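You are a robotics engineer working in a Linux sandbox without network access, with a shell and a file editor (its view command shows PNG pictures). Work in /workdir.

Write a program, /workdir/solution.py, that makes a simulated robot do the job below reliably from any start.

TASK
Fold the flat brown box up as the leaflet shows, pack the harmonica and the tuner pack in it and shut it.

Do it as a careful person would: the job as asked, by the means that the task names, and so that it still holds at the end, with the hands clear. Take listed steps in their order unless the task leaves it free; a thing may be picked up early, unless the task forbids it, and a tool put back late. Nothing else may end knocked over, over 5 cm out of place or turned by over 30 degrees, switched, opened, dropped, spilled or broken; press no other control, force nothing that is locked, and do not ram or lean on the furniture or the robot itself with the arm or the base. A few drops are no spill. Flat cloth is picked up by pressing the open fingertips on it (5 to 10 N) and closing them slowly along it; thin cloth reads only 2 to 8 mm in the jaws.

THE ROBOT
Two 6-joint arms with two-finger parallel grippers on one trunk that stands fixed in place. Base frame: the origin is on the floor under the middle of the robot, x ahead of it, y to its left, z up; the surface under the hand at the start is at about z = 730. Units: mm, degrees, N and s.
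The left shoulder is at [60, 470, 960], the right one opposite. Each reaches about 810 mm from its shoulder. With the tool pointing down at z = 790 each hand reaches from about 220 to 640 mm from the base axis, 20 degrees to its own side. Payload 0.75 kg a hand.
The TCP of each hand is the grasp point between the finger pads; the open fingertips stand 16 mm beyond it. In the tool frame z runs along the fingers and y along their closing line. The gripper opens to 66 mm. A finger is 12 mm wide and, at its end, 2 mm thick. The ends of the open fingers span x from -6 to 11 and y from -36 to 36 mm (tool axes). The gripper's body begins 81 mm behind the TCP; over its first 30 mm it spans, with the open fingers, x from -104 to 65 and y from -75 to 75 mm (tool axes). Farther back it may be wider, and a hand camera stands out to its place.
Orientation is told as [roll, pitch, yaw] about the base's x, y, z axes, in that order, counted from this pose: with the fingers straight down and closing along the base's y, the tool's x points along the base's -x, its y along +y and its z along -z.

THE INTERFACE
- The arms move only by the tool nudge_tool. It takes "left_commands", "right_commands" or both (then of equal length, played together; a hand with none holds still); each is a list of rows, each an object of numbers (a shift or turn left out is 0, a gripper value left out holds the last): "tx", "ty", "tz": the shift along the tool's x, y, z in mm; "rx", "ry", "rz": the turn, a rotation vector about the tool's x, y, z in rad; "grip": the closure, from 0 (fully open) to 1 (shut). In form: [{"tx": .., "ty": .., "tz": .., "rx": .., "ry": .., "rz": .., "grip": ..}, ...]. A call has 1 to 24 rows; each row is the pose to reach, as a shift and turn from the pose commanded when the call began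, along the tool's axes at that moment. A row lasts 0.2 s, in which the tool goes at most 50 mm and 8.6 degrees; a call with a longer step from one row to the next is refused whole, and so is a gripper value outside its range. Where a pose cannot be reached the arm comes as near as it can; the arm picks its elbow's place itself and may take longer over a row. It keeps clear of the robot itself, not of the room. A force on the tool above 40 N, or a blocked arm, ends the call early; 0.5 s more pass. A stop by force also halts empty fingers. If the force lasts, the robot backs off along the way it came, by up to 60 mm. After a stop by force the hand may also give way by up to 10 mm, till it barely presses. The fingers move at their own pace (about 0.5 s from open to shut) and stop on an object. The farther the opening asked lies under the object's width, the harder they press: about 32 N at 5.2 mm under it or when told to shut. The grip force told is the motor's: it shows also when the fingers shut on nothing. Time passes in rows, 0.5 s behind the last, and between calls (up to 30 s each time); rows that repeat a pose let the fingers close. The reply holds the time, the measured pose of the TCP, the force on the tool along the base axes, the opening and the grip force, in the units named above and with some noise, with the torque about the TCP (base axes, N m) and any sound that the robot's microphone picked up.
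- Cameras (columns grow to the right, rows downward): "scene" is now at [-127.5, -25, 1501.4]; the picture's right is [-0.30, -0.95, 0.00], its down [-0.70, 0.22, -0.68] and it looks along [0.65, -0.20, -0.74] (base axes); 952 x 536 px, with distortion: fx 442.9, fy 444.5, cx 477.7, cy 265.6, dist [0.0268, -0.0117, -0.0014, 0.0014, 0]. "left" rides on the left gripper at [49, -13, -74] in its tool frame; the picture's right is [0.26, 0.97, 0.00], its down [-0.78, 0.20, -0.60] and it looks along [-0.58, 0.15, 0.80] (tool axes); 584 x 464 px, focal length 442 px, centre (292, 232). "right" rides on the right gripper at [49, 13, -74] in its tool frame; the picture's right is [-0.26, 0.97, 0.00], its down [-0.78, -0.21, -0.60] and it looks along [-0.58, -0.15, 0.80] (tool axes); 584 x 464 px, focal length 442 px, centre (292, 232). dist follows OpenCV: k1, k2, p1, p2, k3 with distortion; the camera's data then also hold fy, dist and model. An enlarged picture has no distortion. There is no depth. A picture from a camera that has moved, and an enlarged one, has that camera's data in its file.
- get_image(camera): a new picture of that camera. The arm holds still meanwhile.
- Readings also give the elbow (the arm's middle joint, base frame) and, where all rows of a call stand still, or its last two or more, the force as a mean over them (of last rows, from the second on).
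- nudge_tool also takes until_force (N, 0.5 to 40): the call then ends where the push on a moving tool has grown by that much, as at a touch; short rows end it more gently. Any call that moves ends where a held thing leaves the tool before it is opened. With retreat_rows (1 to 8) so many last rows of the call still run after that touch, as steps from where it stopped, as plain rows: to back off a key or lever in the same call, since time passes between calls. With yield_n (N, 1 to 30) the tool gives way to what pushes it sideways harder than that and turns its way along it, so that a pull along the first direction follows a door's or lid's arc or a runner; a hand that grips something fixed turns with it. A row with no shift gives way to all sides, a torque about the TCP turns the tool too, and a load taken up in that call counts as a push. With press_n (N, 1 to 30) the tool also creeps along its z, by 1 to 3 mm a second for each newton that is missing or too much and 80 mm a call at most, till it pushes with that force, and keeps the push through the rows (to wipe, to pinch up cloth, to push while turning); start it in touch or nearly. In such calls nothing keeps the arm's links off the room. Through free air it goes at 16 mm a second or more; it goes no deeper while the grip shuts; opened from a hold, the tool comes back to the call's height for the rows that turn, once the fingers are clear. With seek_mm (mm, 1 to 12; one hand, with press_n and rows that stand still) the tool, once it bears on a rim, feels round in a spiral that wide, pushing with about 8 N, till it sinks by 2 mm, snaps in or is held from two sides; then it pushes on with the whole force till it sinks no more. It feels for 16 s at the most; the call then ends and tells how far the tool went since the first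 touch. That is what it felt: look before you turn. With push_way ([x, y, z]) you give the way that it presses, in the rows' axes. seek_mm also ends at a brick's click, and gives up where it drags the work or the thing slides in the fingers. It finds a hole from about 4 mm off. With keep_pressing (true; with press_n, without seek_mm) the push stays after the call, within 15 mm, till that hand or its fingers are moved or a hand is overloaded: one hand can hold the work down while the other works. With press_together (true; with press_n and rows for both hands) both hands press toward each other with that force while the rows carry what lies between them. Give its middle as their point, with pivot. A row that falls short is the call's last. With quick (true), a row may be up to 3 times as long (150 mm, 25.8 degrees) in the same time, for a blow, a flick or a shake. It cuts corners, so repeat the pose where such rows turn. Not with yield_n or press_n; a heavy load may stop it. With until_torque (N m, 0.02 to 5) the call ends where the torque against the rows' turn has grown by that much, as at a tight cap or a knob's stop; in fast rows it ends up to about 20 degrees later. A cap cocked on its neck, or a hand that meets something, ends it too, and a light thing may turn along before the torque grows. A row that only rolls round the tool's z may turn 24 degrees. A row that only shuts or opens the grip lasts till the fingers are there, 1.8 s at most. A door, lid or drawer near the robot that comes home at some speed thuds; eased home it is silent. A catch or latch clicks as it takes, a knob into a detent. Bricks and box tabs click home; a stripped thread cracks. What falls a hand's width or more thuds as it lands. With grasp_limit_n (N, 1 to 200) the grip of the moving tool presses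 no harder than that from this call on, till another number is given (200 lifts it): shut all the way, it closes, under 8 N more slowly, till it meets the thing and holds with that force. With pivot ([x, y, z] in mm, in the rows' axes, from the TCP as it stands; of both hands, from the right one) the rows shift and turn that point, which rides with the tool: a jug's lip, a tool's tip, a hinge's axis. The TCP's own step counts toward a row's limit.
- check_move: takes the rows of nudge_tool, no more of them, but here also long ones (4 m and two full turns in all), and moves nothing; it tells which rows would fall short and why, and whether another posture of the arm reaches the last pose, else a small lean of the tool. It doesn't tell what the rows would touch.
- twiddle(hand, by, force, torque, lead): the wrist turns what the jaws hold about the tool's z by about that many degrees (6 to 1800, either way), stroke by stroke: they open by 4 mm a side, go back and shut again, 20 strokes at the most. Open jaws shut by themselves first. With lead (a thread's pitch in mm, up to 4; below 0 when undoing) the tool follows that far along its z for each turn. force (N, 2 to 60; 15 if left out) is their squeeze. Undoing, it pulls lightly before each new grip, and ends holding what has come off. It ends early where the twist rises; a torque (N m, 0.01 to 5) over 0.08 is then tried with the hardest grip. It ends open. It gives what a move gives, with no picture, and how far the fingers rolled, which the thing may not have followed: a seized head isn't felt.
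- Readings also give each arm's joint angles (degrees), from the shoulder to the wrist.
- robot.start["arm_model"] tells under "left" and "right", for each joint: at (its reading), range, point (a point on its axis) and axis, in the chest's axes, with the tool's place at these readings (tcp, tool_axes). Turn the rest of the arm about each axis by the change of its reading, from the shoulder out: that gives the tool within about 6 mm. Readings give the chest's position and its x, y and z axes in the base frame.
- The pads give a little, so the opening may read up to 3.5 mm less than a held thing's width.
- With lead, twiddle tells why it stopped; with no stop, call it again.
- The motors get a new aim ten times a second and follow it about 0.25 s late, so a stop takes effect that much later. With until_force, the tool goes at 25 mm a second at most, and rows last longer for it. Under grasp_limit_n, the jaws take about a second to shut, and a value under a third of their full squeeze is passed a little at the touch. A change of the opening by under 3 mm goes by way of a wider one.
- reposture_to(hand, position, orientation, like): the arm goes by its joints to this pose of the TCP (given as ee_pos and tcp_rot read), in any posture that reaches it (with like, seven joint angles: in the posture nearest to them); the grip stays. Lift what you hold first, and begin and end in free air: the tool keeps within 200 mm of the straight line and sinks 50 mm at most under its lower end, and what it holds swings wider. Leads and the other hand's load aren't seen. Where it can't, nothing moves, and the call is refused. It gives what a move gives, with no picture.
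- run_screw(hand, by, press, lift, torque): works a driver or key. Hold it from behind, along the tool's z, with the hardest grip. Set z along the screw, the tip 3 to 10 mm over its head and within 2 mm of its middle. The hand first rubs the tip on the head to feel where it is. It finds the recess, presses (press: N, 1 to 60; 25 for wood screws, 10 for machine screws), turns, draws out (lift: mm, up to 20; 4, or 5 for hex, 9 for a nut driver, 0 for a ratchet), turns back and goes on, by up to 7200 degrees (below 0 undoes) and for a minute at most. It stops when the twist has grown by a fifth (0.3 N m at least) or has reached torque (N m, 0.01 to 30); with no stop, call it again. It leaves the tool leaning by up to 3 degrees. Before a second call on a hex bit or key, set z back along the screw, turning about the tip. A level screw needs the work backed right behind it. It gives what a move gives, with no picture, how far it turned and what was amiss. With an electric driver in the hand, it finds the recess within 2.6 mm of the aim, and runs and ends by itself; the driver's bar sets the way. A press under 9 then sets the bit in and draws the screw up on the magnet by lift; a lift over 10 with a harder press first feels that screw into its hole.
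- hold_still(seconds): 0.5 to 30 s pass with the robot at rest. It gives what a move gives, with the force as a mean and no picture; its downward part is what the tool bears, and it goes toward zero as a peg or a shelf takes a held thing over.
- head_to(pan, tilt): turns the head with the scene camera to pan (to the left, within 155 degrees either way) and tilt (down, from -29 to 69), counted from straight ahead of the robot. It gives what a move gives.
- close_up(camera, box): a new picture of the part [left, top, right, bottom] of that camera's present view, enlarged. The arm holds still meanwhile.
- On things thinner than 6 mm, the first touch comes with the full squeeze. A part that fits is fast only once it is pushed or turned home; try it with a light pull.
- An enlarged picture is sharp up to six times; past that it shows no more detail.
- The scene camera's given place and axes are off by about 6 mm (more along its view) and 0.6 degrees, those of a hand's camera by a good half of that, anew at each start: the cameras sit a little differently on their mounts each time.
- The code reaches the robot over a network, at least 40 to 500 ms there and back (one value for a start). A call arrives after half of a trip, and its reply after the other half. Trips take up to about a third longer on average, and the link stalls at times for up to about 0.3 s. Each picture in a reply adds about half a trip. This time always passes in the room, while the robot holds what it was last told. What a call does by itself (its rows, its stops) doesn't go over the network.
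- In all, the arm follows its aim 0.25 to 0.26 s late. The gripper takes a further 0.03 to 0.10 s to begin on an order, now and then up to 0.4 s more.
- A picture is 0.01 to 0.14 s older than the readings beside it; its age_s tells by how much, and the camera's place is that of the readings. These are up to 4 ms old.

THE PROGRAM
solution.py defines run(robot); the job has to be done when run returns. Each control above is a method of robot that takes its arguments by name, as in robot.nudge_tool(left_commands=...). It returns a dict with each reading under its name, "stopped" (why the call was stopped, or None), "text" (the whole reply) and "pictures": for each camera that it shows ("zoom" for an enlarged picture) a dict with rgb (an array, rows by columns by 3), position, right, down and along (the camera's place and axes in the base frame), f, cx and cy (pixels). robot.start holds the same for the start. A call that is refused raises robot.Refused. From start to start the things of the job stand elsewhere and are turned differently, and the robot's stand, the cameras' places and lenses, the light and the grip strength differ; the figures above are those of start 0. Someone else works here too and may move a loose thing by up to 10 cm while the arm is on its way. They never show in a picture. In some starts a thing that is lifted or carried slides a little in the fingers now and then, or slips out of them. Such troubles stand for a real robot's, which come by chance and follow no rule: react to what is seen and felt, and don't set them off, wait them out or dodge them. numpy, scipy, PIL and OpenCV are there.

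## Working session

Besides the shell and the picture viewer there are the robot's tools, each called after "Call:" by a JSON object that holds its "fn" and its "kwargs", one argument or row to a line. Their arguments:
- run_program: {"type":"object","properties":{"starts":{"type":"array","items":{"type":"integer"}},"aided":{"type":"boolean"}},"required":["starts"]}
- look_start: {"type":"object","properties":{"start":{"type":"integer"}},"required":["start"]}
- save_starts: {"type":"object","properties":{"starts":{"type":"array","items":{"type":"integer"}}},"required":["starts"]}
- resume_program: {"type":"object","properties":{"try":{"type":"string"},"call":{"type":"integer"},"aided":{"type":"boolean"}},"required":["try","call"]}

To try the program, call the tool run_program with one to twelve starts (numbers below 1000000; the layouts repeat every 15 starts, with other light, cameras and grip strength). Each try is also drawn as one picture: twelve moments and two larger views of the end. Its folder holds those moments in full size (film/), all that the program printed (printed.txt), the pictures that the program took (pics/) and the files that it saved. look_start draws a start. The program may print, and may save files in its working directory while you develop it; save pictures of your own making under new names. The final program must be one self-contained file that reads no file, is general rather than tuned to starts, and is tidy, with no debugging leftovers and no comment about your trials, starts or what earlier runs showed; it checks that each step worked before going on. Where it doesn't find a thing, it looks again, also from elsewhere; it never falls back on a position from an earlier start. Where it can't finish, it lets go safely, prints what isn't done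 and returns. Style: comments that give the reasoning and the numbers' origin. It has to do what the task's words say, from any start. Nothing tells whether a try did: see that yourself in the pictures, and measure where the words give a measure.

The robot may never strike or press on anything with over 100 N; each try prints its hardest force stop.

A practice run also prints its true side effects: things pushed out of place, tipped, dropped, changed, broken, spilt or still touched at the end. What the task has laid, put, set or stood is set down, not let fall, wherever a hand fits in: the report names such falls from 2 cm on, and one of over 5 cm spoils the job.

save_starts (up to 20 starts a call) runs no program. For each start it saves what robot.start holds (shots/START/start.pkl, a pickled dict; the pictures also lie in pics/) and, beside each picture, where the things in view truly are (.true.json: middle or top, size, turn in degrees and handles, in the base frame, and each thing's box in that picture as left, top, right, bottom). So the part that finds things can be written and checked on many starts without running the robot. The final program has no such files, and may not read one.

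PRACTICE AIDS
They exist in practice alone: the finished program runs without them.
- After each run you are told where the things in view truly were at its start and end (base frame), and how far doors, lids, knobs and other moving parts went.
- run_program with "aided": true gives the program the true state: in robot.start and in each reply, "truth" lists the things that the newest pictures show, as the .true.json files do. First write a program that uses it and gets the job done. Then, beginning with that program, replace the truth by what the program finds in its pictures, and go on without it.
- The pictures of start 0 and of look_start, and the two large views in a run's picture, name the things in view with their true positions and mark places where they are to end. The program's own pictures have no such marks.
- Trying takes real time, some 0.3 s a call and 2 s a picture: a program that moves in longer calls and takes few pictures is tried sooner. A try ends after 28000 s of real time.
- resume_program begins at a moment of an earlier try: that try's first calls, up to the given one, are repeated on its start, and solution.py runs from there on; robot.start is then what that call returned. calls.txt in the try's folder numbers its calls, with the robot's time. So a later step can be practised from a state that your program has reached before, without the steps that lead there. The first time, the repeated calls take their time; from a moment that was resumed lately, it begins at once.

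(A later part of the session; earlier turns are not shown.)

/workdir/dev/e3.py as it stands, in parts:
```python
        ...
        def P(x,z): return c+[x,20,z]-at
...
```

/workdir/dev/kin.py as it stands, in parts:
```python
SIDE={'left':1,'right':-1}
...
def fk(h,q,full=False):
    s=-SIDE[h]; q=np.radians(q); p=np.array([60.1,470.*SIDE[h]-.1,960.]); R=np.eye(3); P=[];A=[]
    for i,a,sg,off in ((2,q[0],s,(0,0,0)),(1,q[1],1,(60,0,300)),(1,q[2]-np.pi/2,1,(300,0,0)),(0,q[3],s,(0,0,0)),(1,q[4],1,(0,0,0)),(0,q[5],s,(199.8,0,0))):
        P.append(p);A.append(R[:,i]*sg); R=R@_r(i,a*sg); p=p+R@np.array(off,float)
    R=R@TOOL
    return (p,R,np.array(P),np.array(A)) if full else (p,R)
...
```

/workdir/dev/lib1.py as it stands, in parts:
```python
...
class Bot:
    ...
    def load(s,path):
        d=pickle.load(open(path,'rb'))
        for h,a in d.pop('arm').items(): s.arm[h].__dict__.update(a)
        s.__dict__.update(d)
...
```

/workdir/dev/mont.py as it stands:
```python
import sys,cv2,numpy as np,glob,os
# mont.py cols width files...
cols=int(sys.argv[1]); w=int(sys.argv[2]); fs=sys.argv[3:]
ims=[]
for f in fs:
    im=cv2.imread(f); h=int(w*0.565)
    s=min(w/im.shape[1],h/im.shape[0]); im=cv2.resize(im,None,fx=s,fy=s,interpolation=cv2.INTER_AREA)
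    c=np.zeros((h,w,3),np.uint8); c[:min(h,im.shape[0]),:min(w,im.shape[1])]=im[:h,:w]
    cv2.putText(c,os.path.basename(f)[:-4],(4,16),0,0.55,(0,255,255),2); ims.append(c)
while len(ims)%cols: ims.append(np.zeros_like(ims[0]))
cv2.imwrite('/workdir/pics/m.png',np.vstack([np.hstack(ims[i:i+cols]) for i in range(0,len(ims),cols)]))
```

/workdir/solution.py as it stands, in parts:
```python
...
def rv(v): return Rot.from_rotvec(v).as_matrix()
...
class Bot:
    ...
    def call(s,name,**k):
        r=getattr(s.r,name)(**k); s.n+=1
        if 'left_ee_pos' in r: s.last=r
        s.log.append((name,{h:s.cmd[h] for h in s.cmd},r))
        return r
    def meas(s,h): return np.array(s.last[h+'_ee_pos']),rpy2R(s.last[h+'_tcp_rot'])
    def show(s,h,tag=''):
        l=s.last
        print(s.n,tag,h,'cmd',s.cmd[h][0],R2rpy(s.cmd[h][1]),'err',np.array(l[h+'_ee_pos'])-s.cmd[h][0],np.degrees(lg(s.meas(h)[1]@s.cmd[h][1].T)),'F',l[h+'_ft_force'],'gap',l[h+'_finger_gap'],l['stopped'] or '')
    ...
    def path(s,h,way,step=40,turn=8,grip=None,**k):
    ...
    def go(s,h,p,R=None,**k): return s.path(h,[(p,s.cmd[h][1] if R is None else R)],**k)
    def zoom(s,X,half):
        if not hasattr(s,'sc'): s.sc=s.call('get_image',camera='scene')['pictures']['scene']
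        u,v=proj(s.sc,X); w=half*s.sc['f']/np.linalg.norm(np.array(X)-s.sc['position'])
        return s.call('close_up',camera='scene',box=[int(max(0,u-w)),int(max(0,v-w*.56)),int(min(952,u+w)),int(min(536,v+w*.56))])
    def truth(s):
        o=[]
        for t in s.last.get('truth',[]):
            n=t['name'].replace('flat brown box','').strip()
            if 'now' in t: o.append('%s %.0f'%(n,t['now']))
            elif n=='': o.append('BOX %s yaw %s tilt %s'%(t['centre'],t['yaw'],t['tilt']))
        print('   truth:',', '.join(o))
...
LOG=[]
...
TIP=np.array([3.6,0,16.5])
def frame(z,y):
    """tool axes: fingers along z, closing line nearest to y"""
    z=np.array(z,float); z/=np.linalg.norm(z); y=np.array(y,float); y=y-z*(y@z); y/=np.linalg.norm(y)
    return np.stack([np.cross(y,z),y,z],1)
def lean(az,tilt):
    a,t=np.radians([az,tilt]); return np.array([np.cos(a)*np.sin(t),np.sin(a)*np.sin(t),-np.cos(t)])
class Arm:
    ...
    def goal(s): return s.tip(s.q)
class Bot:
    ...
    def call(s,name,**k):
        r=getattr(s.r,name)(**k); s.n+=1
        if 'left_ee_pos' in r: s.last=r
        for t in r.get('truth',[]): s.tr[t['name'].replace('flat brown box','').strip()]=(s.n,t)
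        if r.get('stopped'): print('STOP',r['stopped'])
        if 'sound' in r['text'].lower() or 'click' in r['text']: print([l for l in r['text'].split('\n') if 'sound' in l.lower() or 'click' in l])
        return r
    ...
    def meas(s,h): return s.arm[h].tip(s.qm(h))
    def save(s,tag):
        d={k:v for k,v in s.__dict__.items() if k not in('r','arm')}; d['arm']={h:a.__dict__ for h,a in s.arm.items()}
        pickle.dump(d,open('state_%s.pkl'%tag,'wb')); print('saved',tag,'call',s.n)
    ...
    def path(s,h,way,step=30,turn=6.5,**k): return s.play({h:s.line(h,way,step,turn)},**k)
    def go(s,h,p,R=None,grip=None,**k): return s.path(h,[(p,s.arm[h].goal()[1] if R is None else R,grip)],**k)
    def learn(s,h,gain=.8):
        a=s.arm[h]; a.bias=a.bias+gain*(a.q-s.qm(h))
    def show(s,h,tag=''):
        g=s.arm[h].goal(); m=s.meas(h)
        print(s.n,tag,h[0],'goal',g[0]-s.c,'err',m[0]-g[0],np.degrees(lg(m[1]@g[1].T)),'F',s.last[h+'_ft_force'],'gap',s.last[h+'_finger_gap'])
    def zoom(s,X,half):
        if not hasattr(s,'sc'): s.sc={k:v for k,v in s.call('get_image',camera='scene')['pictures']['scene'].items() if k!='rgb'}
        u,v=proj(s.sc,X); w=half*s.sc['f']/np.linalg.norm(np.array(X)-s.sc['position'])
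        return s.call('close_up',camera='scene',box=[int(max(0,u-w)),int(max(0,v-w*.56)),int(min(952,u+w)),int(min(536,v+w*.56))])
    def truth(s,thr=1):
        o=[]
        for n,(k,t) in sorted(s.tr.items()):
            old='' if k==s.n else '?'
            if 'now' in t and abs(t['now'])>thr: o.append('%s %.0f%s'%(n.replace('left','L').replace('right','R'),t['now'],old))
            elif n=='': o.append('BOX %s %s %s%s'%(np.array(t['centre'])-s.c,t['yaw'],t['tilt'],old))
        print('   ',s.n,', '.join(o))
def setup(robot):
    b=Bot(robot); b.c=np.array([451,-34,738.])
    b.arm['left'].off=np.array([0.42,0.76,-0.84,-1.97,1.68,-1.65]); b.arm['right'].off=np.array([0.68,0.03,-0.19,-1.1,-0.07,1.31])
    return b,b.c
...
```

Call:
{"fn": "run_program", "kwargs": {
  "starts": [0],
  "aided": true
}}

```text
start 0: the program ran to its end; ended at 51 s after 49 calls; force stops 0; side effects: gear box is still touched; picture: runs/007_start0/film.png
truly, at the start (base frame, mm): flat brown box middle [451.0, -34.0, 739.0], turned -180.0 degrees; harmonica middle [517.0, 221.0, 748.0], turned 159.0 degrees; flat brown box inside top [451.0, -36.0, 741.0], turned -180.0 degrees; tuner pack middle [549.0, -430.0, 749.0], turned 180.0 degrees; flat brown box right lid wing middle [350.0, -249.0, 739.0], turned to 0.0 degrees (shut 90.0, open 0.0); flat brown box right back ear middle [339.0, -142.0, 739.0], turned to 0.0 degrees (shut 90.0, open 0.0); flat brown box lid middle [452.0, -245.0, 739.0], turned to 0.0 degrees (shut 90.0, open 0.0); flat brown box back wall middle [452.0, -142.0, 739.0], turned to -0.0 degrees (shut 90.0, open 0.0); black work board middle [452.0, -112.0, 734.0], turned -90.0 degrees; flat brown box right side middle [338.0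, -34.0, 739.0], turned to -0.0 degrees (shut 90.0, open 0.0); flat brown box lid flap middle [453.0, -344.0, 739.0], turned to 0.0 degrees (shut 90.0, open 0.0); flat brown box left lid wing middle [555.0, -248.0, 739.0], turned to 0.0 degrees (shut 90.0, open 0.0); flat brown box left back ear middle [565.0, -141.0, 739.0], turned to 0.0 degrees (shut 90.0, open 0.0); flat brown box right front ear middle [338.0, 73.0, 739.0], turned to -0.0 degrees (shut 90.0, open 0.0); flat brown box left side middle [564.0, -33.0, 739.0], turned to -0.0 degrees (shut 90.0, open 0.0); flat brown box front wall middle [451.0, 74.0, 739.0], turned to -0.0 degrees (shut 90.0, open 0.0)
truly, at the end (base frame, mm): flat brown box middle [452.0, -35.0, 739.0], turned 180.0 degrees; harmonica middle [517.0, 221.0, 748.0], turned 159.0 degrees; tuner pack middle [549.0, -430.0, 749.0], turned 180.0 degrees; black work board middle [452.0, -112.0, 734.0], turned -90.0 degrees; flat brown box back wall middle [452.0, -143.0, 739.0], turned to 0.1 degrees (shut 90.0, open 0.0); flat brown box right side middle [339.0, -35.0, 740.0], turned to 1.3 degrees (shut 90.0, open 0.0); flat brown box right front ear middle [339.0, 73.0, 740.0], turned to -0.0 degrees (shut 90.0, open 0.0); flat brown box right back ear middle [339.0, -142.0, 740.0], turned to 0.1 degrees (shut 90.0, open 0.0); flat brown box lid middle [452.0, -246.0, 739.0], turned to -0.1 degrees (shut 90.0, open 0.0); flat brown box left side middle [565.0, -35.0, 740.0], turned to 0.1 degrees (shut 90.0, open 0.0); flat brown box front wall middle [452.0, 73.0, 740.0], turned to -0.0 degrees (shut 90.0, open 0.0); flat brown box right lid wing middle [349.0, -249.0, 739.0], turned to 0.0 degrees (shut 90.0, open 0.0); flat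 brown box wall top middle [452.0, 103.0, 740.0], turned to -0.0 degrees (shut 90.0, open 0.0); flat brown box inner wall middle [453.0, 133.0, 740.0], turned to -0.0 degrees (shut 90.0, open 0.0); flat brown box left front ear middle [565.0, 72.0, 740.0], turned to -0.0 degrees (shut 90.0, open 0.0); flat brown box lid flap middle [451.0, -344.0, 739.0], turned to 0.0 degrees (shut 90.0, open 0.0)
truly, parts that move: flat brown box right lid wing turns from 90 (shut) to 0 (open) degrees: 0 at the start, 0 to 0 on the way, 0 at the end; flat brown box right back ear turns from 90 (shut) to 0 (open) degrees: 0 at the start, 0 to 0.1 on the way, 0.1 at the end; flat brown box lid turns from 90 (shut) to 0 (open) degrees: 0 at the start, -0.1 to 0 on the way, -0.1 at the end; flat brown box back wall turns from 90 (shut) to 0 (open) degrees: -0 at the start, -0 to 0.1 on the way, 0.1 at the end; flat brown box right side turns from 90 (shut) to 0 (open) degrees: -0 at the start, -0 to 2.1 on the way, 1.3 at the end; flat brown box lid flap turns from 90 (shut) to 0 (open) degrees: 0 at the start, 0 to 0 on the way, 0 at the end; flat brown box left lid wing turns from 90 (shut) to 0 (open) degrees: 0 at the start, 0 to 0 on the way, -0 at the end; flat brown box left back ear turns from 90 (shut) to 0 (open) degrees: 0 at the start, 0 to 0.1 on the way, 0.1 at the end
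6  r goal [ -9. -79. -12.] err [10.4 10.1 17.8] [ 2.  -1.4 -0.3] F [1.7, 2.1, 15.0] gap 0.0
9  l goal [-146.   20.    0.] err [1.8 0.4 0.7] [ 0.4 -0.3 -0.1] F [-0.7, 2.3, 3.1] gap 66.0
10  l goal [-127.5   20.    -0. ] err [-11.3  -9.1   0.3] [-0.   0.  -1.4] F [-6.2, 3.6, 5.3] gap 66.0
13  l goal [-127.3   20.     4. ] err [-11.4  -8.7  -2.3] [ 0.2  0.4 -1.1] F [-2.2, -2.4, -3.7] gap 66.0
    14 BOX [1. 0. 1.] -180.0 0, R side 2
15  l goal [-126.9   20.     8. ] err [ 2.4 -1.2 -1.2] [ 0.3 -0.1  0.1] F [0.4, -1.0, -3.4] gap 66.0
    16 BOX [1. 0. 1.] -180.0 0, R side 1
17  l goal [-125.5   20.    14. ] err [ 1.1 -1.8 -0.5] [ 0.6  0.1 -0.1] F [0.8, -0.3, -2.9] gap 66.0
    18 BOX [1. 0. 1.] -180.0 0, R side 1
19  l goal [-122.7   20.    22. ] err [-0.7 -2.8 -0.5] [ 0.5  0.2 -0.4] F [1.0, -0.4, -2.0] gap 66.0
    20 BOX [1. 0. 1.] -180.0 0, R side 1
24  l goal [-146.   20.    0.] err [-1.1 -0.3  0.2] [ 0.4  0.3 -0.3] F [-2.4, 4.7, 3.7] gap 66.0
25  l goal [-127.5   20.     0. ] err [-11.7  -6.6   0.2] [ 0.2  0.6 -1.2] F [-4.8, 5.1, 4.4] gap 66.0
27  l goal [-127.3   20.     4. ] err [-11.6  -6.6  -2.4] [ 0.2  0.8 -0.9] F [-2.2, -3.6, -3.4] gap 66.0
    28 BOX [1. 0. 1.] -180.0 0
29  l goal [-126.9   20.     8. ] err [ 2.2  1.5 -2.1] [0.5 0.5 0.4] F [1.6, -1.8, -3.5] gap 66.0
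    30 BOX [1. 0. 1.] 180.0 0
31  l goal [-125.5   20.    14. ] err [ 0.8  1.  -2.3] [0.6 0.6 0.3] F [0.8, -0.8, -3.3] gap 66.0
    32 BOX [1. 0. 1.] 180.0 0
33  l goal [-122.7   20.    22. ] err [ 0.3 -1.5 -0.8] [0.2 0.6 0.1] F [0.7, -1.2, -4.3] gap 66.0
    34 BOX [1. 0. 1.] 180.0 0
38  l goal [-146.   20.   -0.] err [-2.  -1.3  0.9] [-0.   0.2 -0. ] F [-0.8, 0.9, 2.1] gap 66.0
39  l goal [-127.5   20.     0. ] err [-12.2  -2.6  -1.1] [ 0.2  0.8 -1.2] F [-6.4, 7.3, 3.9] gap 66.0
41  l goal [-127.3   20.     4. ] err [-11.9  -2.8  -4. ] [ 0.6  0.9 -1.2] F [-1.8, -1.5, -4.0] gap 66.0
    42 BOX [ 1. -1.  1.] 180.0 0, R side 1
43  l goal [-126.9   20.     8. ] err [-12.4  -2.7  -4.4] [ 0.7  0.9 -1.2] F [-0.5, -1.7, -4.2] gap 66.0
    44 BOX [ 1. -1.  1.] 180.0 0, R side 1
45  l goal [-125.5   20.    14. ] err [ 0.   1.7 -0.7] [ 0.2  0.4 -0. ] F [0.7, -1.6, -3.6] gap 66.0
    46 BOX [ 1. -1.  1.] 180.0 0, R side 1
47  l goal [-122.7   20.    22. ] err [-1.9  1.9 -2.1] [ 0.5  0.5 -0.3] F [0.8, 0.0, -3.3] gap 66.0
    48 BOX [ 1. -1.  1.] 180.0 0, R side 1
saved a call 49
```

```bash
cd /workdir; cat > /tmp/t.py <<'E'
for f in('lib0','kin'): exec(open(f'/workdir/dev/{f}.py').read())
np.set_printoptions(precision=2)
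L=pickle.load(open('runs/007_start0/log.pkl','rb'))
for h in SIDE:
    T=[];D=[]
    for n,d in L:
        q,qc,F,M=d[h]; p,R,P,A=fk(h,q,True)
        T.append([A[j]@(np.cross(p-P[j],F)/1000+M) for j in range(6)]); D.append(q-qc)
        if h=='left' and n in(9,10,13,15,39,41,43) or h=='right' and n<7: print(n,h,np.array(T[-1]),D[-1])
    T=np.array(T);D=np.array(D)
    for j in range(6):
        x=np.polyfit(D[:,j],T[:,j],1); print(j,x,'res %.2f'%np.std(np.polyval(x,D[:,j])-T[:,j]),end=' | ')
    print()
E
python3 /tmp/t.py;  python3 dev/mont.py 3 600 $(ls runs/007_start0/pics/*zoom.png | sed -n '1,3p;11,13p')
```

```text
9 left [-0.33 -1.23 -0.04  0.02  0.18  0.03] [ 0.05 -0.91  0.92 -0.59  0.22  0.4 ]
10 left [ 2.12 -1.64  0.79  0.03 -0.21 -0.03] [ 1.58 -0.65  0.53 -0.26  0.11  0.63]
13 left [ 1.77  1.84  0.75  0.1  -0.33  0.04] [ 1.59  1.37  0.17  0.83  0.04 -0.09]
15 left [ 0.17  1.67  0.66 -0.02  0.06 -0.04] [ 0.09  1.27  0.2  -1.79  0.1   1.96]
39 left [ 1.07 -0.2   2.53 -0.03  1.5   0.03] [ 1.15 -0.72  0.79  0.94  0.18 -0.71]
41 left [1.27 2.14 1.12 0.07 0.44 0.02] [ 1.18  1.46  0.25  0.35  0.41 -0.28]
43 left [0.65 2.07 0.83 0.03 0.15 0.03] [1.23 1.5  0.26 0.06 0.52 0.02]
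0 [ 1.15 -0.19] res 0.43 | 1 [1.07 0.07] res 0.43 | 2 [0.88 0.18] res 0.61 | 3 [0.02 0.06] res 0.12 | 4 [0.63 0.04] res 0.47 | 5 [ 0. -0.] res 0.03 | 
2 right [-0.2  -0.35 -0.33 -0.12 -0.05 -0.02] [ 0.    0.03 -0.04  0.    0.01  0.  ]
3 right [ 0.38 -0.46  0.67 -0.09  0.4  -0.03] [ 0.21 -0.2   0.18 -0.51 -0.25  0.14]
4 right [ 0.22 -0.68  0.54 -0.08  0.43 -0.02] [ 0.18 -0.04  0.02 -0.46  0.26  0.25]
5 right [-0.32 -6.   -2.87  0.36  0.23 -0.04] [ 0.16 -1.11 -0.87  0.32  0.35 -0.1 ]
6 right [ 0.34 -8.42 -5.35  0.71  0.37 -0.07] [ 0.22 -1.43 -1.76 -0.14  0.56  0.62]
0 [ 1.66 -0.12] res 0.26 | 1 [ 5.77 -0.16] res 0.46 | 2 [3.34 0.13] res 0.27 | 3 [0.77 0.53] res 0.20 | 4 [0.14 0.29] res 0.13 | 5 [ 0.02 -0.05] res 0.02 | 
```

View /workdir/pics/m.png

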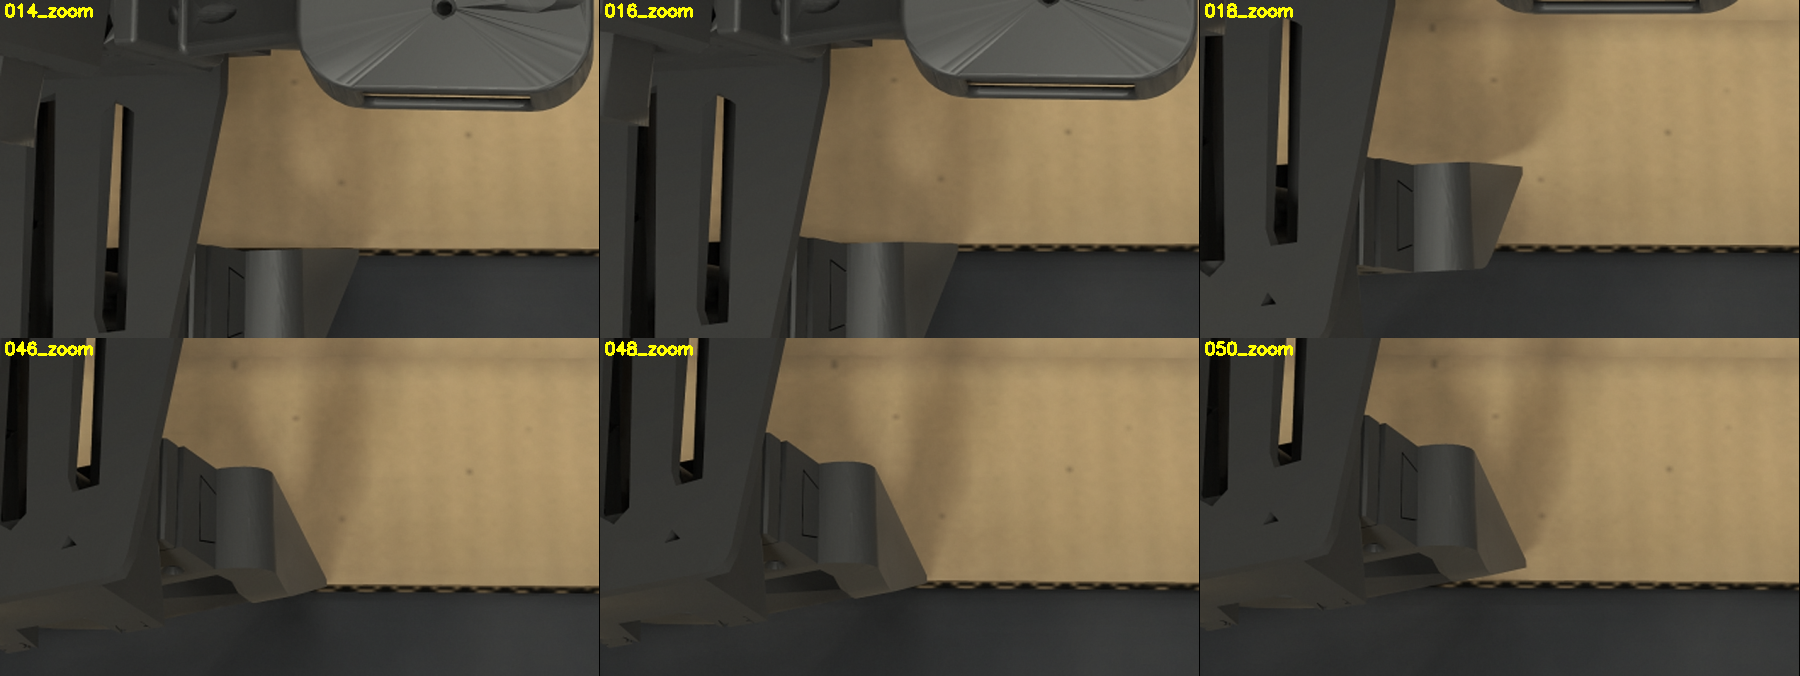

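```bash
cd /workdir; cat > dev/e3.py <<'E'
def run(robot):
    b,c=setup(robot)
    b.call('head_to',pan=0,tilt=52)
    Rr=frame(lean(70,35),[-1,0,0])
    b.go('left',c+[-100,150,200],frame(lean(-90,30),[1,0,0])); b.learn('left')
    b.go('right',c+[0,-50,60],Rr,grip=1); b.learn('right')
    b.go('right',c+[0,-50,8]); b.go('right',c+[-4,-54,-5]); b.go('right',c+[-17,-64,-21],step=5); b.show('right')
    for roll,ln,push,st in ((0,20,24,8),(15,10,24,8),(15,10,34,3),(35,0,34,8),(-5,30,34,3)):
        Rl=rv([0,-np.radians(roll),0])@frame(lean(-90,ln),[1,0,0])
        g=0 if roll>8 else 1
        at=Rl@(np.array([8.7,-33*(1-g),16.5])-TIP)
        if g: Rl=rv([0,-np.radians(roll+25),0])@frame(lean(-90,ln),[1,0,0]); at=Rl@(np.array([8.7,0,16.5])-TIP)
        def P(x,z): return c+[x,30,z]-at
        b.c=c-at
        b.go('left',P(-150,30),Rl,grip=g); b.learn('left')
        b.go('left',P(-146,4)); b.go('left',P(-146,-2))
        b.go('left',P(-139.5+push,-2)+[0,push*.5,0],step=4); b.show('left')
        b.go('left',P(-139.5+push,16)+[0,push*.5,0],step=st); b.show('left'); b.zoom(c+[-130,0,10],60); b.c=c; b.truth(); b.c=c-at
        if b.tr['right side'][1]['now']>8: break
        b.go('left',P(-150,30))
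    b.save('a')
    pickle.dump(LOG,open('log.pkl','wb'))
E
cat dev/{lib0,kin,lib1,setup0,e3}.py > solution.py
```

```text
(no output)
```

Call:
{"fn": "run_program", "kwargs": {
  "starts": [0],
  "aided": true
}}

```text
start 0: the program ran to its end; ended at 36 s after 27 calls; force stops 0; side effects: gear box is still touched; gear box right side is still touched; picture: runs/008_start0/film.png
truly, at the start (base frame, mm): flat brown box middle [451.0, -34.0, 739.0], turned -180.0 degrees; harmonica middle [517.0, 221.0, 748.0], turned 159.0 degrees; flat brown box inside top [451.0, -36.0, 741.0], turned -180.0 degrees; tuner pack middle [549.0, -430.0, 749.0], turned 180.0 degrees; flat brown box right lid wing middle [350.0, -249.0, 739.0], turned to 0.0 degrees (shut 90.0, open 0.0); flat brown box right back ear middle [339.0, -142.0, 739.0], turned to 0.0 degrees (shut 90.0, open 0.0); flat brown box lid middle [452.0, -245.0, 739.0], turned to 0.0 degrees (shut 90.0, open 0.0); flat brown box back wall middle [452.0, -142.0, 739.0], turned to -0.0 degrees (shut 90.0, open 0.0); black work board middle [452.0, -112.0, 734.0], turned -90.0 degrees; flat brown box right side middle [338.0, -34.0, 739.0], turned to -0.0 degrees (shut 90.0, open 0.0); flat brown box lid flap middle [453.0, -344.0, 739.0], turned to 0.0 degrees (shut 90.0, open 0.0); flat brown box left lid wing middle [555.0, -248.0, 739.0], turned to 0.0 degrees (shut 90.0, open 0.0); flat brown box left back ear middle [565.0, -141.0, 739.0], turned to 0.0 degrees (shut 90.0, open 0.0); flat brown box right front ear middle [338.0, 73.0, 739.0], turned to -0.0 degrees (shut 90.0, open 0.0); flat brown box left side middle [564.0, -33.0, 739.0], turned to -0.0 degrees (shut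 90.0, open 0.0); flat brown box front wall middle [451.0, 74.0, 739.0], turned to -0.0 degrees (shut 90.0, open 0.0)
truly, at the end (base frame, mm): flat brown box middle [451.0, -36.0, 739.0], turned 180.0 degrees; harmonica middle [517.0, 221.0, 748.0], turned 159.0 degrees; flat brown box inside top [451.0, -38.0, 741.0], turned 180.0 degrees; tuner pack middle [549.0, -430.0, 749.0], turned 180.0 degrees; black work board middle [452.0, -112.0, 734.0], turned -90.0 degrees; flat brown box right side middle [338.0, -36.0, 746.0], turned to 14.3 degrees (shut 90.0, open 0.0); flat brown box back wall middle [450.0, -145.0, 739.0], turned to 0.1 degrees (shut 90.0, open 0.0); flat brown box right front ear middle [339.0, 72.0, 746.0], turned to -0.0 degrees (shut 90.0, open 0.0); flat brown box right back ear middle [338.0, -143.0, 746.0], turned to 0.1 degrees (shut 90.0, open 0.0); flat brown box left side middle [564.0, -37.0, 739.0], turned to 0.1 degrees (shut 90.0, open 0.0); flat brown box front wall middle [451.0, 72.0, 740.0], turned to 0.0 degrees (shut 90.0, open 0.0); flat brown box lid middle [449.0, -248.0, 739.0], turned to -0.1 degrees (shut 90.0, open 0.0); flat brown box wall top middle [452.0, 102.0, 740.0], turned to -0.0 degrees (shut 90.0, open 0.0); flat brown box inner wall middle [452.0, 131.0, 740.0], turned to -0.0 degrees (shut 90.0, open 0.0); flat brown box right lid wing middle [347.0, -250.0, 739.0], turned to 0.0 degrees (shut 90.0, open 0.0); flat brown box left front ear middle [564.0, 70.0, 740.0], turned to 0.0 degrees (shut 90.0, open 0.0)
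truly, parts that move: flat brown box right lid wing turns from 90 (shut) to 0 (open) degrees: 0 at the start, 0 to 0 on the way, 0 at the end; flat brown box right back ear turns from 90 (shut) to 0 (open) degrees: 0 at the start, 0 to 0.1 on the way, 0.1 at the end; flat brown box lid turns from 90 (shut) to 0 (open) degrees: 0 at the start, -0.1 to 0 on the way, -0.1 at the end; flat brown box back wall turns from 90 (shut) to 0 (open) degrees: -0 at the start, -0 to 0.1 on the way, 0.1 at the end; flat brown box right side turns from 90 (shut) to 0 (open) degrees: -0 at the start, -0 to 14.3 on the way, 14.3 at the end; flat brown box lid flap turns from 90 (shut) to 0 (open) degrees: 0 at the start, 0 to 0 on the way, 0 at the end; flat brown box left lid wing turns from 90 (shut) to 0 (open) degrees: 0 at the start, 0 to 0 on the way, -0 at the end; flat brown box left back ear turns from 90 (shut) to 0 (open) degrees: 0 at the start, 0 to 0.1 on the way, 0.1 at the end
6  r goal [-17. -64. -21.] err [18.4 14.1 26.8] [ 2.5 -2.4 -0.7] F [8.1, 8.0, 14.5] gap 0.0
10  l goal [-115.5   42.    -2. ] err [-26.3 -19.    1.5] [-0.5  0.4 -2.8] F [-10.6, 3.8, 7.5] gap 0.0
11  l goal [-115.5   42.    16. ] err [ 6.1 -1.2  0.7] [-0.2 -0.2  0.4] F [1.9, -3.7, -3.4] gap 0.0
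    13 BOX [ 0. -1.  1.] -180.0 0
18  l goal [-115.5   42.    -2. ] err [-25.2 -14.7   0.5] [-0.1  1.1 -2.5] F [-11.1, 7.9, 6.2] gap 66.0
19  l goal [-115.5   42.    16. ] err [ 1.7  1.  -1.4] [0.3 0.7 0.5] F [1.2, -0.2, -3.7] gap 66.0
    20 BOX [-1. -2.  1.] 180.0 0, R side 1
25  l goal [-105.5   47.    -2. ] err [-35.2 -18.8   0.5] [-0.4  1.  -2.5] F [-12.0, 5.0, 5.3] gap 66.0
26  l goal [-105.5   47.    16. ] err [-33.2 -18.2  -5.6] [-0.1  1.3 -2. ] F [-3.9, -7.8, -5.2] gap 66.0
    27 BOX [ 0. -2.  1.] 180.0 0, R side 14
saved a call 27
```

```bash
cd /workdir; cat > dev/e3.py <<'E'
def run(robot):
    b,c=setup(robot); b.load('/workdir/runs/008_start0/state_a.pkl'); b.c=c
    Rl=b.arm['left'].goal()[1]; at=Rl@(np.array([8.7,-33,16.5])-TIP)
    def P(x,z): return c+[x,30,z]-at
    def A(a,r=42): t=np.radians(a); return P(-86.5-r*np.cos(t)-1.5*np.sin(t),1.5+r*np.sin(t))
    def see(tag): b.zoom(c+[-90,0,20],130); print(tag,b.last['t'],b.last['left_ft_force'],end=''); b.truth()
    b.go('left',P(-115,30),step=3); see('lift')
    b.go('left',P(-150,30),step=10); see('off')
    b.go('left',A(0,58)+[0,0,3],step=10);
    for a in (60,90,110,130):
        b.path('left',[(A(t),Rl) for t in range(10 if a==60 else a-60,a+1,10)],step=8); see('at %d'%a)
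        b.path('left',[(A(t),Rl) for t in range(a,max(9,a-60),-10)],step=8); see('back')
        b.call('hold_still',seconds=10); see('later')
    b.save('a')
E
cat dev/{lib0,kin,lib1,setup0,e3}.py > solution.py
```

```text
(no output)
```

Call:
{"fn": "resume_program", "kwargs": {
  "try": "008_start0",
  "call": 27,
  "aided": true
}}

```text
start 0: the program ran to its end; ended at 101 s after 29 calls; force stops 0; side effects: gear box is still touched; picture: runs/009_start0/film.png
truly, at the start (base frame, mm): flat brown box middle [451.0, -34.0, 739.0], turned -180.0 degrees; harmonica middle [517.0, 221.0, 748.0], turned 159.0 degrees; flat brown box inside top [451.0, -36.0, 741.0], turned -180.0 degrees; tuner pack middle [549.0, -430.0, 749.0], turned 180.0 degrees; flat brown box right lid wing middle [350.0, -249.0, 739.0], turned to 0.0 degrees (shut 90.0, open 0.0); flat brown box right back ear middle [339.0, -142.0, 739.0], turned to 0.0 degrees (shut 90.0, open 0.0); flat brown box lid middle [452.0, -245.0, 739.0], turned to 0.0 degrees (shut 90.0, open 0.0); flat brown box back wall middle [452.0, -142.0, 739.0], turned to -0.0 degrees (shut 90.0, open 0.0); black work board middle [452.0, -112.0, 734.0], turned -90.0 degrees; flat brown box right side middle [338.0, -34.0, 739.0], turned to -0.0 degrees (shut 90.0, open 0.0); flat brown box lid flap middle [453.0, -344.0, 739.0], turned to 0.0 degrees (shut 90.0, open 0.0); flat brown box left lid wing middle [555.0, -248.0, 739.0], turned to 0.0 degrees (shut 90.0, open 0.0); flat brown box left back ear middle [565.0, -141.0, 739.0], turned to 0.0 degrees (shut 90.0, open 0.0); flat brown box right front ear middle [338.0, 73.0, 739.0], turned to -0.0 degrees (shut 90.0, open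 0.0); flat brown box left side middle [564.0, -33.0, 739.0], turned to -0.0 degrees (shut 90.0, open 0.0); flat brown box front wall middle [451.0, 74.0, 739.0], turned to -0.0 degrees (shut 90.0, open 0.0)
truly, at the end (base frame, mm): flat brown box middle [450.0, -38.0, 739.0], turned 179.0 degrees; harmonica middle [517.0, 220.0, 748.0], turned 159.0 degrees; flat brown box inside top [450.0, -39.0, 741.0], turned 179.0 degrees; tuner pack middle [549.0, -430.0, 749.0], turned 180.0 degrees; black work board middle [451.0, -112.0, 734.0], turned -90.0 degrees; flat brown box back wall middle [448.0, -146.0, 739.0], turned to 0.1 degrees (shut 90.0, open 0.0); flat brown box right side middle [337.0, -36.0, 742.0], turned to 5.9 degrees (shut 90.0, open 0.0); flat brown box right front ear middle [339.0, 72.0, 742.0], turned to -0.0 degrees (shut 90.0, open 0.0); flat brown box right back ear middle [335.0, -143.0, 742.0], turned to 0.0 degrees (shut 90.0, open 0.0); flat brown box front wall middle [452.0, 71.0, 739.0], turned to -0.0 degrees (shut 90.0, open 0.0); flat brown box left side middle [563.0, -40.0, 740.0], turned to 0.1 degrees (shut 90.0, open 0.0); flat brown box wall top middle [452.0, 100.0, 740.0], turned to -0.0 degrees (shut 90.0, open 0.0); flat brown box lid middle [446.0, -249.0, 739.0], turned to -0.1 degrees (shut 90.0, open 0.0); flat brown box inner wall middle [453.0, 130.0, 739.0], turned to -0.0 degrees (shut 90.0, open 0.0); flat brown box right lid wing middle [343.0, -250.0, 739.0], turned to 0.0 degrees (shut 90.0, open 0.0); flat brown box left front ear middle [565.0, 68.0, 740.0], turned to -0.0 degrees (shut 90.0, open 0.0)
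truly, parts that move: flat brown box right lid wing turns from 90 (shut) to 0 (open) degrees: 0 at the start, 0 to 0 on the way, 0 at the end; flat brown box right back ear turns from 90 (shut) to 0 (open) degrees: 0 at the start, 0 to 0.1 on the way, 0 at the end; flat brown box lid turns from 90 (shut) to 0 (open) degrees: 0 at the start, -0.1 to 0 on the way, -0.1 at the end; flat brown box back wall turns from 90 (shut) to 0 (open) degrees: -0 at the start, -0 to 0.1 on the way, 0.1 at the end; flat brown box right side turns from 90 (shut) to 0 (open) degrees: -0 at the start, -0 to 26.1 on the way, 5.9 at the end; flat brown box lid flap turns from 90 (shut) to 0 (open) degrees: 0 at the start, 0 to 0 on the way, 0 at the end; flat brown box left lid wing turns from 90 (shut) to 0 (open) degrees: 0 at the start, 0 to 0 on the way, -0 at the end; flat brown box left back ear turns from 90 (shut) to 0 (open) degrees: 0 at the start, 0 to 0.1 on the way, 0.1 at the end
lift 38.2 [-7.6, 8.4, -1.4]    29 BOX [ 0. -3.  1.] 179.0 0, R side 26
off 39.7 [3.1, -5.6, -2.1]    31 BOX [ 0. -3.  1.] 179.0 0, R side 7
at 60 43.2 [-1.0, 1.4, -0.7]    34 BOX [ 0. -3.  1.] 179.0 0, R side 7
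back 45.1 [-0.8, 0.3, 2.0]    36 BOX [ 0. -3.  1.] 179.0 0, R side 7
later 56.0 [-0.6, 1.0, 1.8]    38 BOX [-1. -3.  1.] 179.0 0, R side 6
at 90 58.3 [-2.1, 4.5, 0.6]    40 BOX [-1. -3.  1.] 179.0 0, R side 6
back 60.3 [2.1, -3.7, -1.1]    42 BOX [-1. -3.  1.] 179.0 0, R side 6
later 71.0 [1.6, -1.8, -0.2]    44 BOX [-1. -3.  1.] 179.0 0, R side 6
at 110 73.1 [-3.3, 3.7, 0.6]    46 BOX [-1. -3.  1.] 179.0 0, R side 6
back 75.0 [3.4, -5.8, -2.2]    48 BOX [-1. -4.  1.] 179.0 0, R side 6
later 85.8 [2.4, -3.0, -1.7]    50 BOX [-1. -4.  1.] 179.0 0, R side 6
at 130 87.9 [-3.6, 4.6, 1.6]    52 BOX [-1. -4.  1.] 179.0 0, R side 6
back 89.8 [3.7, -5.8, -2.2]    54 BOX [-1. -4.  1.] 179.0 0, R side 6
later 100.5 [1.7, -3.9, -1.6]    56 BOX [-1. -4.  1.] 179.0 0, R side 6
saved a call 56
```

```bash
cd /workdir; cat > dev/e3.py <<'E'
def run(robot):
    b,c=setup(robot); b.load('/workdir/runs/008_start0/state_a.pkl'); b.c=c
    Rl=b.arm['left'].goal()[1]; at=Rl@(np.array([8.7,-33,16.5])-TIP)
    def P(x,z): return c+[x,30,z]-at
    def A(a,r=42): t=np.radians(a); return P(-86.5-r*np.cos(t)-1.5*np.sin(t),1.5+r*np.sin(t))
    def see(tag):
        b.zoom(c+[-90,0,20],130); p,R=b.meas('left'); p=p+at-c
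        print(tag,b.last['t'],b.last['left_ft_force'],p,end=''); b.truth()
    b.go('left',P(-115,30),step=3)
    b.go('left',P(-150,30),step=10); b.go('left',P(-150,-1),step=10);
    b.go('left',P(-126,-1),step=5); see('under')
    for a,back in ((60,0),(90,20),(110,30),(130,40),(150,50)):
        b.path('left',[(A(t),Rl) for t in range(max(0,back-20),a+1,10)],step=8); see('at %d'%a)
        b.path('left',[(A(t),Rl) for t in range(a,back-1,-10)],step=8); see('back')
        b.call('hold_still',seconds=10); see('later')
    b.save('a')
E
cat dev/{lib0,kin,lib1,setup0,e3}.py > solution.py
```

```text
(no output)
```

Call:
{"fn": "resume_program", "kwargs": {
  "try": "008_start0",
  "call": 27,
  "aided": true
}}

```text
start 0: the program ran to its end; ended at 124 s after 35 calls; force stops 0; side effects: gear box is still touched; picture: runs/010_start0/film.png
truly, at the start (base frame, mm): flat brown box middle [451.0, -34.0, 739.0], turned -180.0 degrees; harmonica middle [517.0, 221.0, 748.0], turned 159.0 degrees; flat brown box inside top [451.0, -36.0, 741.0], turned -180.0 degrees; tuner pack middle [549.0, -430.0, 749.0], turned 180.0 degrees; flat brown box right lid wing middle [350.0, -249.0, 739.0], turned to 0.0 degrees (shut 90.0, open 0.0); flat brown box right back ear middle [339.0, -142.0, 739.0], turned to 0.0 degrees (shut 90.0, open 0.0); flat brown box lid middle [452.0, -245.0, 739.0], turned to 0.0 degrees (shut 90.0, open 0.0); flat brown box back wall middle [452.0, -142.0, 739.0], turned to -0.0 degrees (shut 90.0, open 0.0); black work board middle [452.0, -112.0, 734.0], turned -90.0 degrees; flat brown box right side middle [338.0, -34.0, 739.0], turned to -0.0 degrees (shut 90.0, open 0.0); flat brown box lid flap middle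 [453.0, -344.0, 739.0], turned to 0.0 degrees (shut 90.0, open 0.0); flat brown box left lid wing middle [555.0, -248.0, 739.0], turned to 0.0 degrees (shut 90.0, open 0.0); flat brown box left back ear middle [565.0, -141.0, 739.0], turned to 0.0 degrees (shut 90.0, open 0.0); flat brown box right front ear middle [338.0, 73.0, 739.0], turned to -0.0 degrees (shut 90.0, open 0.0); flat brown box left side middle [564.0, -33.0, 739.0], turned to -0.0 degrees (shut 90.0, open 0.0); flat brown box front wall middle [451.0, 74.0, 739.0], turned to -0.0 degrees (shut 90.0, open 0.0)
truly, at the end (base frame, mm): flat brown box middle [450.0, -38.0, 739.0], turned 179.0 degrees; harmonica middle [517.0, 220.0, 748.0], turned 159.0 degrees; flat brown box inside top [450.0, -39.0, 741.0], turned 179.0 degrees; tuner pack middle [549.0, -430.0, 749.0], turned 180.0 degrees; black work board middle [451.0, -112.0, 734.0], turned -90.0 degrees; flat brown box back wall middle [448.0, -146.0, 739.0], turned to 0.1 degrees (shut 90.0, open 0.0); flat brown box right side middle [337.0, -36.0, 742.0], turned to 6.2 degrees (shut 90.0, open 0.0); flat brown box right front ear middle [339.0, 72.0, 742.0], turned to -0.0 degrees (shut 90.0, open 0.0); flat brown box right back ear middle [335.0, -143.0, 742.0], turned to 0.0 degrees (shut 90.0, open 0.0); flat brown box left back ear middle [561.0, -147.0, 740.0], turned to 0.1 degrees (shut 90.0, open 0.0); flat brown box left side middle [563.0, -40.0, 740.0], turned to 0.1 degrees (shut 90.0, open 0.0); flat brown box front wall middle [452.0, 70.0, 739.0], turned to -0.0 degrees (shut 90.0, open 0.0); flat brown box wall top middle [452.0, 100.0, 739.0], turned to -0.0 degrees (shut 90.0, open 0.0); flat brown box lid middle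 [446.0, -249.0, 740.0], turned to -0.1 degrees (shut 90.0, open 0.0); flat brown box inner wall middle [453.0, 130.0, 739.0], turned to -0.0 degrees (shut 90.0, open 0.0); flat brown box right lid wing middle [343.0, -250.0, 739.0], turned to 0.0 degrees (shut 90.0, open 0.0)
truly, parts that move: flat brown box right lid wing turns from 90 (shut) to 0 (open) degrees: 0 at the start, 0 to 0 on the way, 0 at the end; flat brown box right back ear turns from 90 (shut) to 0 (open) degrees: 0 at the start, 0 to 0.1 on the way, 0 at the end; flat brown box lid turns from 90 (shut) to 0 (open) degrees: 0 at the start, -0.1 to 0 on the way, -0.1 at the end; flat brown box back wall turns from 90 (shut) to 0 (open) degrees: -0 at the start, -0 to 0.1 on the way, 0.1 at the end; flat brown box right side turns from 90 (shut) to 0 (open) degrees: -0 at the start, -0 to 26.6 on the way, 6.2 at the end; flat brown box lid flap turns from 90 (shut) to 0 (open) degrees: 0 at the start, 0 to 0 on the way, 0 at the end; flat brown box left lid wing turns from 90 (shut) to 0 (open) degrees: 0 at the start, 0 to 0 on the way, 0 at the end; flat brown box left back ear turns from 90 (shut) to 0 (open) degrees: 0 at the start, 0 to 0.1 on the way, 0.1 at the end
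under 42.6 [-7.1, 8.0, 5.9] [-138.2   26.3   -1.3]    32 BOX [ 0. -3.  1.] 179.0 0, R side 8
at 60 44.7 [-1.0, 2.1, -0.2] [-112.1   28.7   38.7]    34 BOX [ 0. -3.  1.] 179.0 0, R side 8
back 46.8 [-0.3, 0.6, 3.2] [-128.3   29.     5.1]    36 BOX [ 0. -3.  1.] 179.0 0, R side 4
later 57.6 [0.9, 0.3, 2.6] [-128.7   29.3    3.4]    38 BOX [-1. -3.  1.] 179.0 0, R side 2
at 90 60.3 [-2.8, 4.3, 1.1] [-91.3  28.2  43.1]    40 BOX [-1. -3.  1.] 179.0 0, R side 6
back 62.7 [0.9, 0.6, 1.9] [-126.9   29.4   16.6]    42 BOX [-1. -3.  1.] 179.0 0, R side 6
later 73.4 [-0.1, 0.5, 1.0] [-127.7   30.3   14.1]    44 BOX [-1. -4.  1.] 179.0 0, R side 6
at 110 76.5 [-2.4, 5.4, 1.3] [-76.2  30.8  40.2]    46 BOX [-1. -4.  1.] 179.0 0, R side 6
back 79.0 [0.5, 0.3, 1.2] [-124.4   28.6   25.9]    48 BOX [-1. -4.  1.] 179.0 0, R side 6
later 89.8 [-1.3, 2.9, 0.7] [-125.    30.6   22.8]    50 BOX [-1. -4.  1.] 179.0 0, R side 6
at 130 92.9 [-2.8, 3.7, 1.7] [-63.8  29.5  33.3]    52 BOX [-1. -4.  1.] 179.0 0, R side 6
back 95.6 [1.8, -3.5, -0.8] [-119.9   30.7   28.8]    54 BOX [-1. -4.  1.] 179.0 0, R side 6
later 106.3 [1.3, -0.6, -0.5] [-120.7   30.9   28.5]    56 BOX [-1. -4.  1.] 179.0 0, R side 6
at 150 109.7 [-6.0, 6.1, 6.7] [-58.5  18.1  31.3]    58 BOX [-1. -4.  1.] 179.0 0, R side 6
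back 112.7 [3.0, -5.2, -2.0] [-115.1   30.8   33. ]    60 BOX [-1. -4.  1.] 179.0 0, R side 6
later 123.4 [1.2, -2.7, -1.9] [-116.    30.    35.7]    62 BOX [-1. -4.  1.] 179.0 0, R side 6
saved a call 62
```

```bash
cd /workdir; cat > dev/e3.py <<'E'
def run(robot):
    b,c=setup(robot); b.load('/workdir/runs/008_start0/state_a.pkl'); b.c=c
    Rl=b.arm['left'].goal()[1]; at=Rl@(np.array([8.7,-33,16.5])-TIP)
    def P(x,z,y=30): return c+[x,y,z]-at
    def A(a,r=42): t=np.radians(a); return P(-86.5-r*np.cos(t)-1.5*np.sin(t),1.5+r*np.sin(t))
    def see(tag):
        b.zoom(c+[-90,0,20],130); p,R=b.meas('left'); p=p+at-c
        print(tag,b.last['t'],b.last['left_ft_force'],p,end=''); b.truth()
    b.go('left',P(-108,28,42),step=3); see('up')
    b.go('left',P(-104,38,36),step=3); see('up')
    b.go('left',P(-98,44),step=3); see('up')
    for a,back in ((70,30),(90,30),(110,40),(130,50),(150,60)):
        b.path('left',[(A(t),Rl) for t in range(70 if a==70 else back-10,a+1,10)],step=8); see('at %d'%a)
        b.path('left',[(A(t),Rl) for t in range(a,back-1,-10)],step=8); see('back')
        b.call('hold_still',seconds=10); see('later')
    b.save('a')
E
cat dev/{lib0,kin,lib1,setup0,e3}.py > solution.py
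```

```text
(no output)
```

Call:
{"fn": "resume_program", "kwargs": {
  "try": "008_start0",
  "call": 27,
  "aided": true
}}

```text
start 0: the program ran to its end; ended at 118 s after 36 calls; force stops 0; side effects: gear box is still touched; picture: runs/011_start0/film.png
truly, at the start (base frame, mm): flat brown box middle [451.0, -34.0, 739.0], turned -180.0 degrees; harmonica middle [517.0, 221.0, 748.0], turned 159.0 degrees; flat brown box inside top [451.0, -36.0, 741.0], turned -180.0 degrees; tuner pack middle [549.0, -430.0, 749.0], turned 180.0 degrees; flat brown box right lid wing middle [350.0, -249.0, 739.0], turned to 0.0 degrees (shut 90.0, open 0.0); flat brown box right back ear middle [339.0, -142.0, 739.0], turned to 0.0 degrees (shut 90.0, open 0.0); flat brown box lid middle [452.0, -245.0, 739.0], turned to 0.0 degrees (shut 90.0, open 0.0); flat brown box back wall middle [452.0, -142.0, 739.0], turned to -0.0 degrees (shut 90.0, open 0.0); black work board middle [452.0, -112.0, 734.0], turned -90.0 degrees; flat brown box right side middle [338.0, -34.0, 739.0], turned to -0.0 degrees (shut 90.0, open 0.0); flat brown box lid flap middle [453.0, -344.0, 739.0], turned to 0.0 degrees (shut 90.0, open 0.0); flat brown box left lid wing middle [555.0, -248.0, 739.0], turned to 0.0 degrees (shut 90.0, open 0.0); flat brown box left back ear middle [565.0, -141.0, 739.0], turned to 0.0 degrees (shut 90.0, open 0.0); flat brown box right front ear middle [338.0, 73.0, 739.0], turned to -0.0 degrees (shut 90.0, open 0.0); flat brown box left side middle [564.0, -33.0, 739.0], turned to -0.0 degrees (shut 90.0, open 0.0); flat brown box front wall middle [451.0, 74.0, 739.0], turned to -0.0 degrees (shut 90.0, open 0.0)
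truly, at the end (base frame, mm): flat brown box middle [450.0, -38.0, 739.0], turned 179.0 degrees; harmonica middle [517.0, 220.0, 748.0], turned 159.0 degrees; flat brown box inside top [450.0, -39.0, 741.0], turned 179.0 degrees; tuner pack middle [549.0, -430.0, 749.0], turned 180.0 degrees; black work board middle [451.0, -112.0, 734.0], turned -90.0 degrees; flat brown box back wall middle [448.0, -146.0, 739.0], turned to 0.1 degrees (shut 90.0, open 0.0); flat brown box right side middle [336.0, -36.0, 740.0], turned to 1.5 degrees (shut 90.0, open 0.0); flat brown box right front ear middle [338.0, 72.0, 740.0], turned to -0.0 degrees (shut 90.0, open 0.0); flat brown box right back ear middle [335.0, -143.0, 740.0], turned to 0.0 degrees (shut 90.0, open 0.0); flat brown box left back ear middle [561.0, -147.0, 740.0], turned to 0.1 degrees (shut 90.0, open 0.0); flat brown box left side middle [563.0, -40.0, 740.0], turned to 0.1 degrees (shut 90.0, open 0.0); flat brown box front wall middle [451.0, 71.0, 739.0], turned to -0.0 degrees (shut 90.0, open 0.0); flat brown box wall top middle [452.0, 101.0, 740.0], turned to -0.0 degrees (shut 90.0, open 0.0); flat brown box lid middle [446.0, -249.0, 740.0], turned to -0.1 degrees (shut 90.0, open 0.0); flat brown box inner wall middle [453.0, 130.0, 739.0], turned to -0.0 degrees (shut 90.0, open 0.0); flat brown box right lid wing middle [343.0, -250.0, 740.0], turned to -0.0 degrees (shut 90.0, open 0.0)
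truly, parts that move: flat brown box right lid wing turns from 90 (shut) to 0 (open) degrees: 0 at the start, 0 to 0 on the way, -0 at the end; flat brown box right back ear turns from 90 (shut) to 0 (open) degrees: 0 at the start, 0 to 0.1 on the way, 0 at the end; flat brown box lid turns from 90 (shut) to 0 (open) degrees: 0 at the start, -0.1 to 0 on the way, -0.1 at the end; flat brown box back wall turns from 90 (shut) to 0 (open) degrees: -0 at the start, -0 to 0.1 on the way, 0.1 at the end; flat brown box right side turns from 90 (shut) to 0 (open) degrees: -0 at the start, -0 to 14.3 on the way, 1.5 at the end; flat brown box lid flap turns from 90 (shut) to 0 (open) degrees: 0 at the start, 0 to 0 on the way, 0 at the end; flat brown box left lid wing turns from 90 (shut) to 0 (open) degrees: 0 at the start, 0 to 0 on the way, 0 at the end; flat brown box left back ear turns from 90 (shut) to 0 (open) degrees: 0 at the start, 0 to 0.1 on the way, 0.1 at the end
up 37.6 [1.1, -0.2, -3.2] [-110.4   43.6   26.2]    29 BOX [ 0. -2.  1.] 179.0 0, R side 1
up 39.5 [-2.2, 4.1, 1.0] [-106.3   36.3   36.7]    31 BOX [ 0. -3.  1.] 179.0 0, R side 1
up 41.0 [-3.1, 4.5, 0.9] [-101.6   30.1   42.9]    33 BOX [ 0. -3.  1.] 179.0 0, R side 1
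at 70 42.0 [2.6, -4.3, -0.6] [-103.7   31.    39.6]    35 BOX [ 0. -3.  1.] 179.0 0, R side 1
back 43.7 [-0.1, -0.9, 1.9] [-124.7   29.9   24.1]    37 BOX [ 0. -3.  1.] 179.0 0, R side 1
later 54.4 [-0.7, 1.1, 1.1] [-126.    31.4   20.9]    39 BOX [-1. -3.  1.] 179.0 0, R side 1
at 90 56.8 [-3.1, 5.2, 1.2] [-91.7  29.7  43.8]    41 BOX [-1. -3.  1.] 179.0 0, R side 1
back 59.0 [-0.3, -0.2, 2.5] [-124.6   28.5   23.5]    43 BOX [-1. -3.  1.] 179.0 0, R side 1
later 69.8 [-0.8, 1.3, 0.9] [-125.6   29.2   20.7]    45 BOX [-1. -3.  1.] 179.0 0, R side 1
at 110 72.3 [-3.0, 4.7, 0.7] [-76.1  30.3  39.3]    47 BOX [-1. -3.  1.] 179.0 0, R side 2
back 74.6 [1.5, -2.4, -0.4] [-120.2   30.2   26.5]    49 BOX [-1. -3.  1.] 179.0 0, R side 2
later 85.3 [1.5, -1.6, 0.3] [-120.9   30.9   26.5]    51 BOX [-1. -3.  1.] 179.0 0, R side 2
at 130 88.1 [-3.5, 5.2, 0.6] [-64.7  28.5  33.9]    53 BOX [-1. -3.  1.] 179.0 0, R side 2
back 90.6 [3.3, -4.8, -1.9] [-114.8   30.2   32.4]    55 BOX [-1. -3.  1.] 179.0 0, R side 2
later 101.3 [1.9, -4.3, -2.1] [-115.5   30.4   34. ]    57 BOX [-1. -3.  1.] 179.0 0, R side 2
at 150 104.3 [-8.2, 7.2, 9.1] [-58.8  19.2  31.3]    59 BOX [-1. -4.  1.] 179.0 0, R side 2
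back 107.1 [2.3, -4.2, -2.1] [-109.9   28.1   36.7]    61 BOX [-1. -4.  1.] 179.0 0, R side 2
later 117.8 [1.6, -2.8, -0.6] [-110.3   27.9   39.2]    63 BOX [-1. -4.  1.] 179.0 0, R side 2
saved a call 63
```

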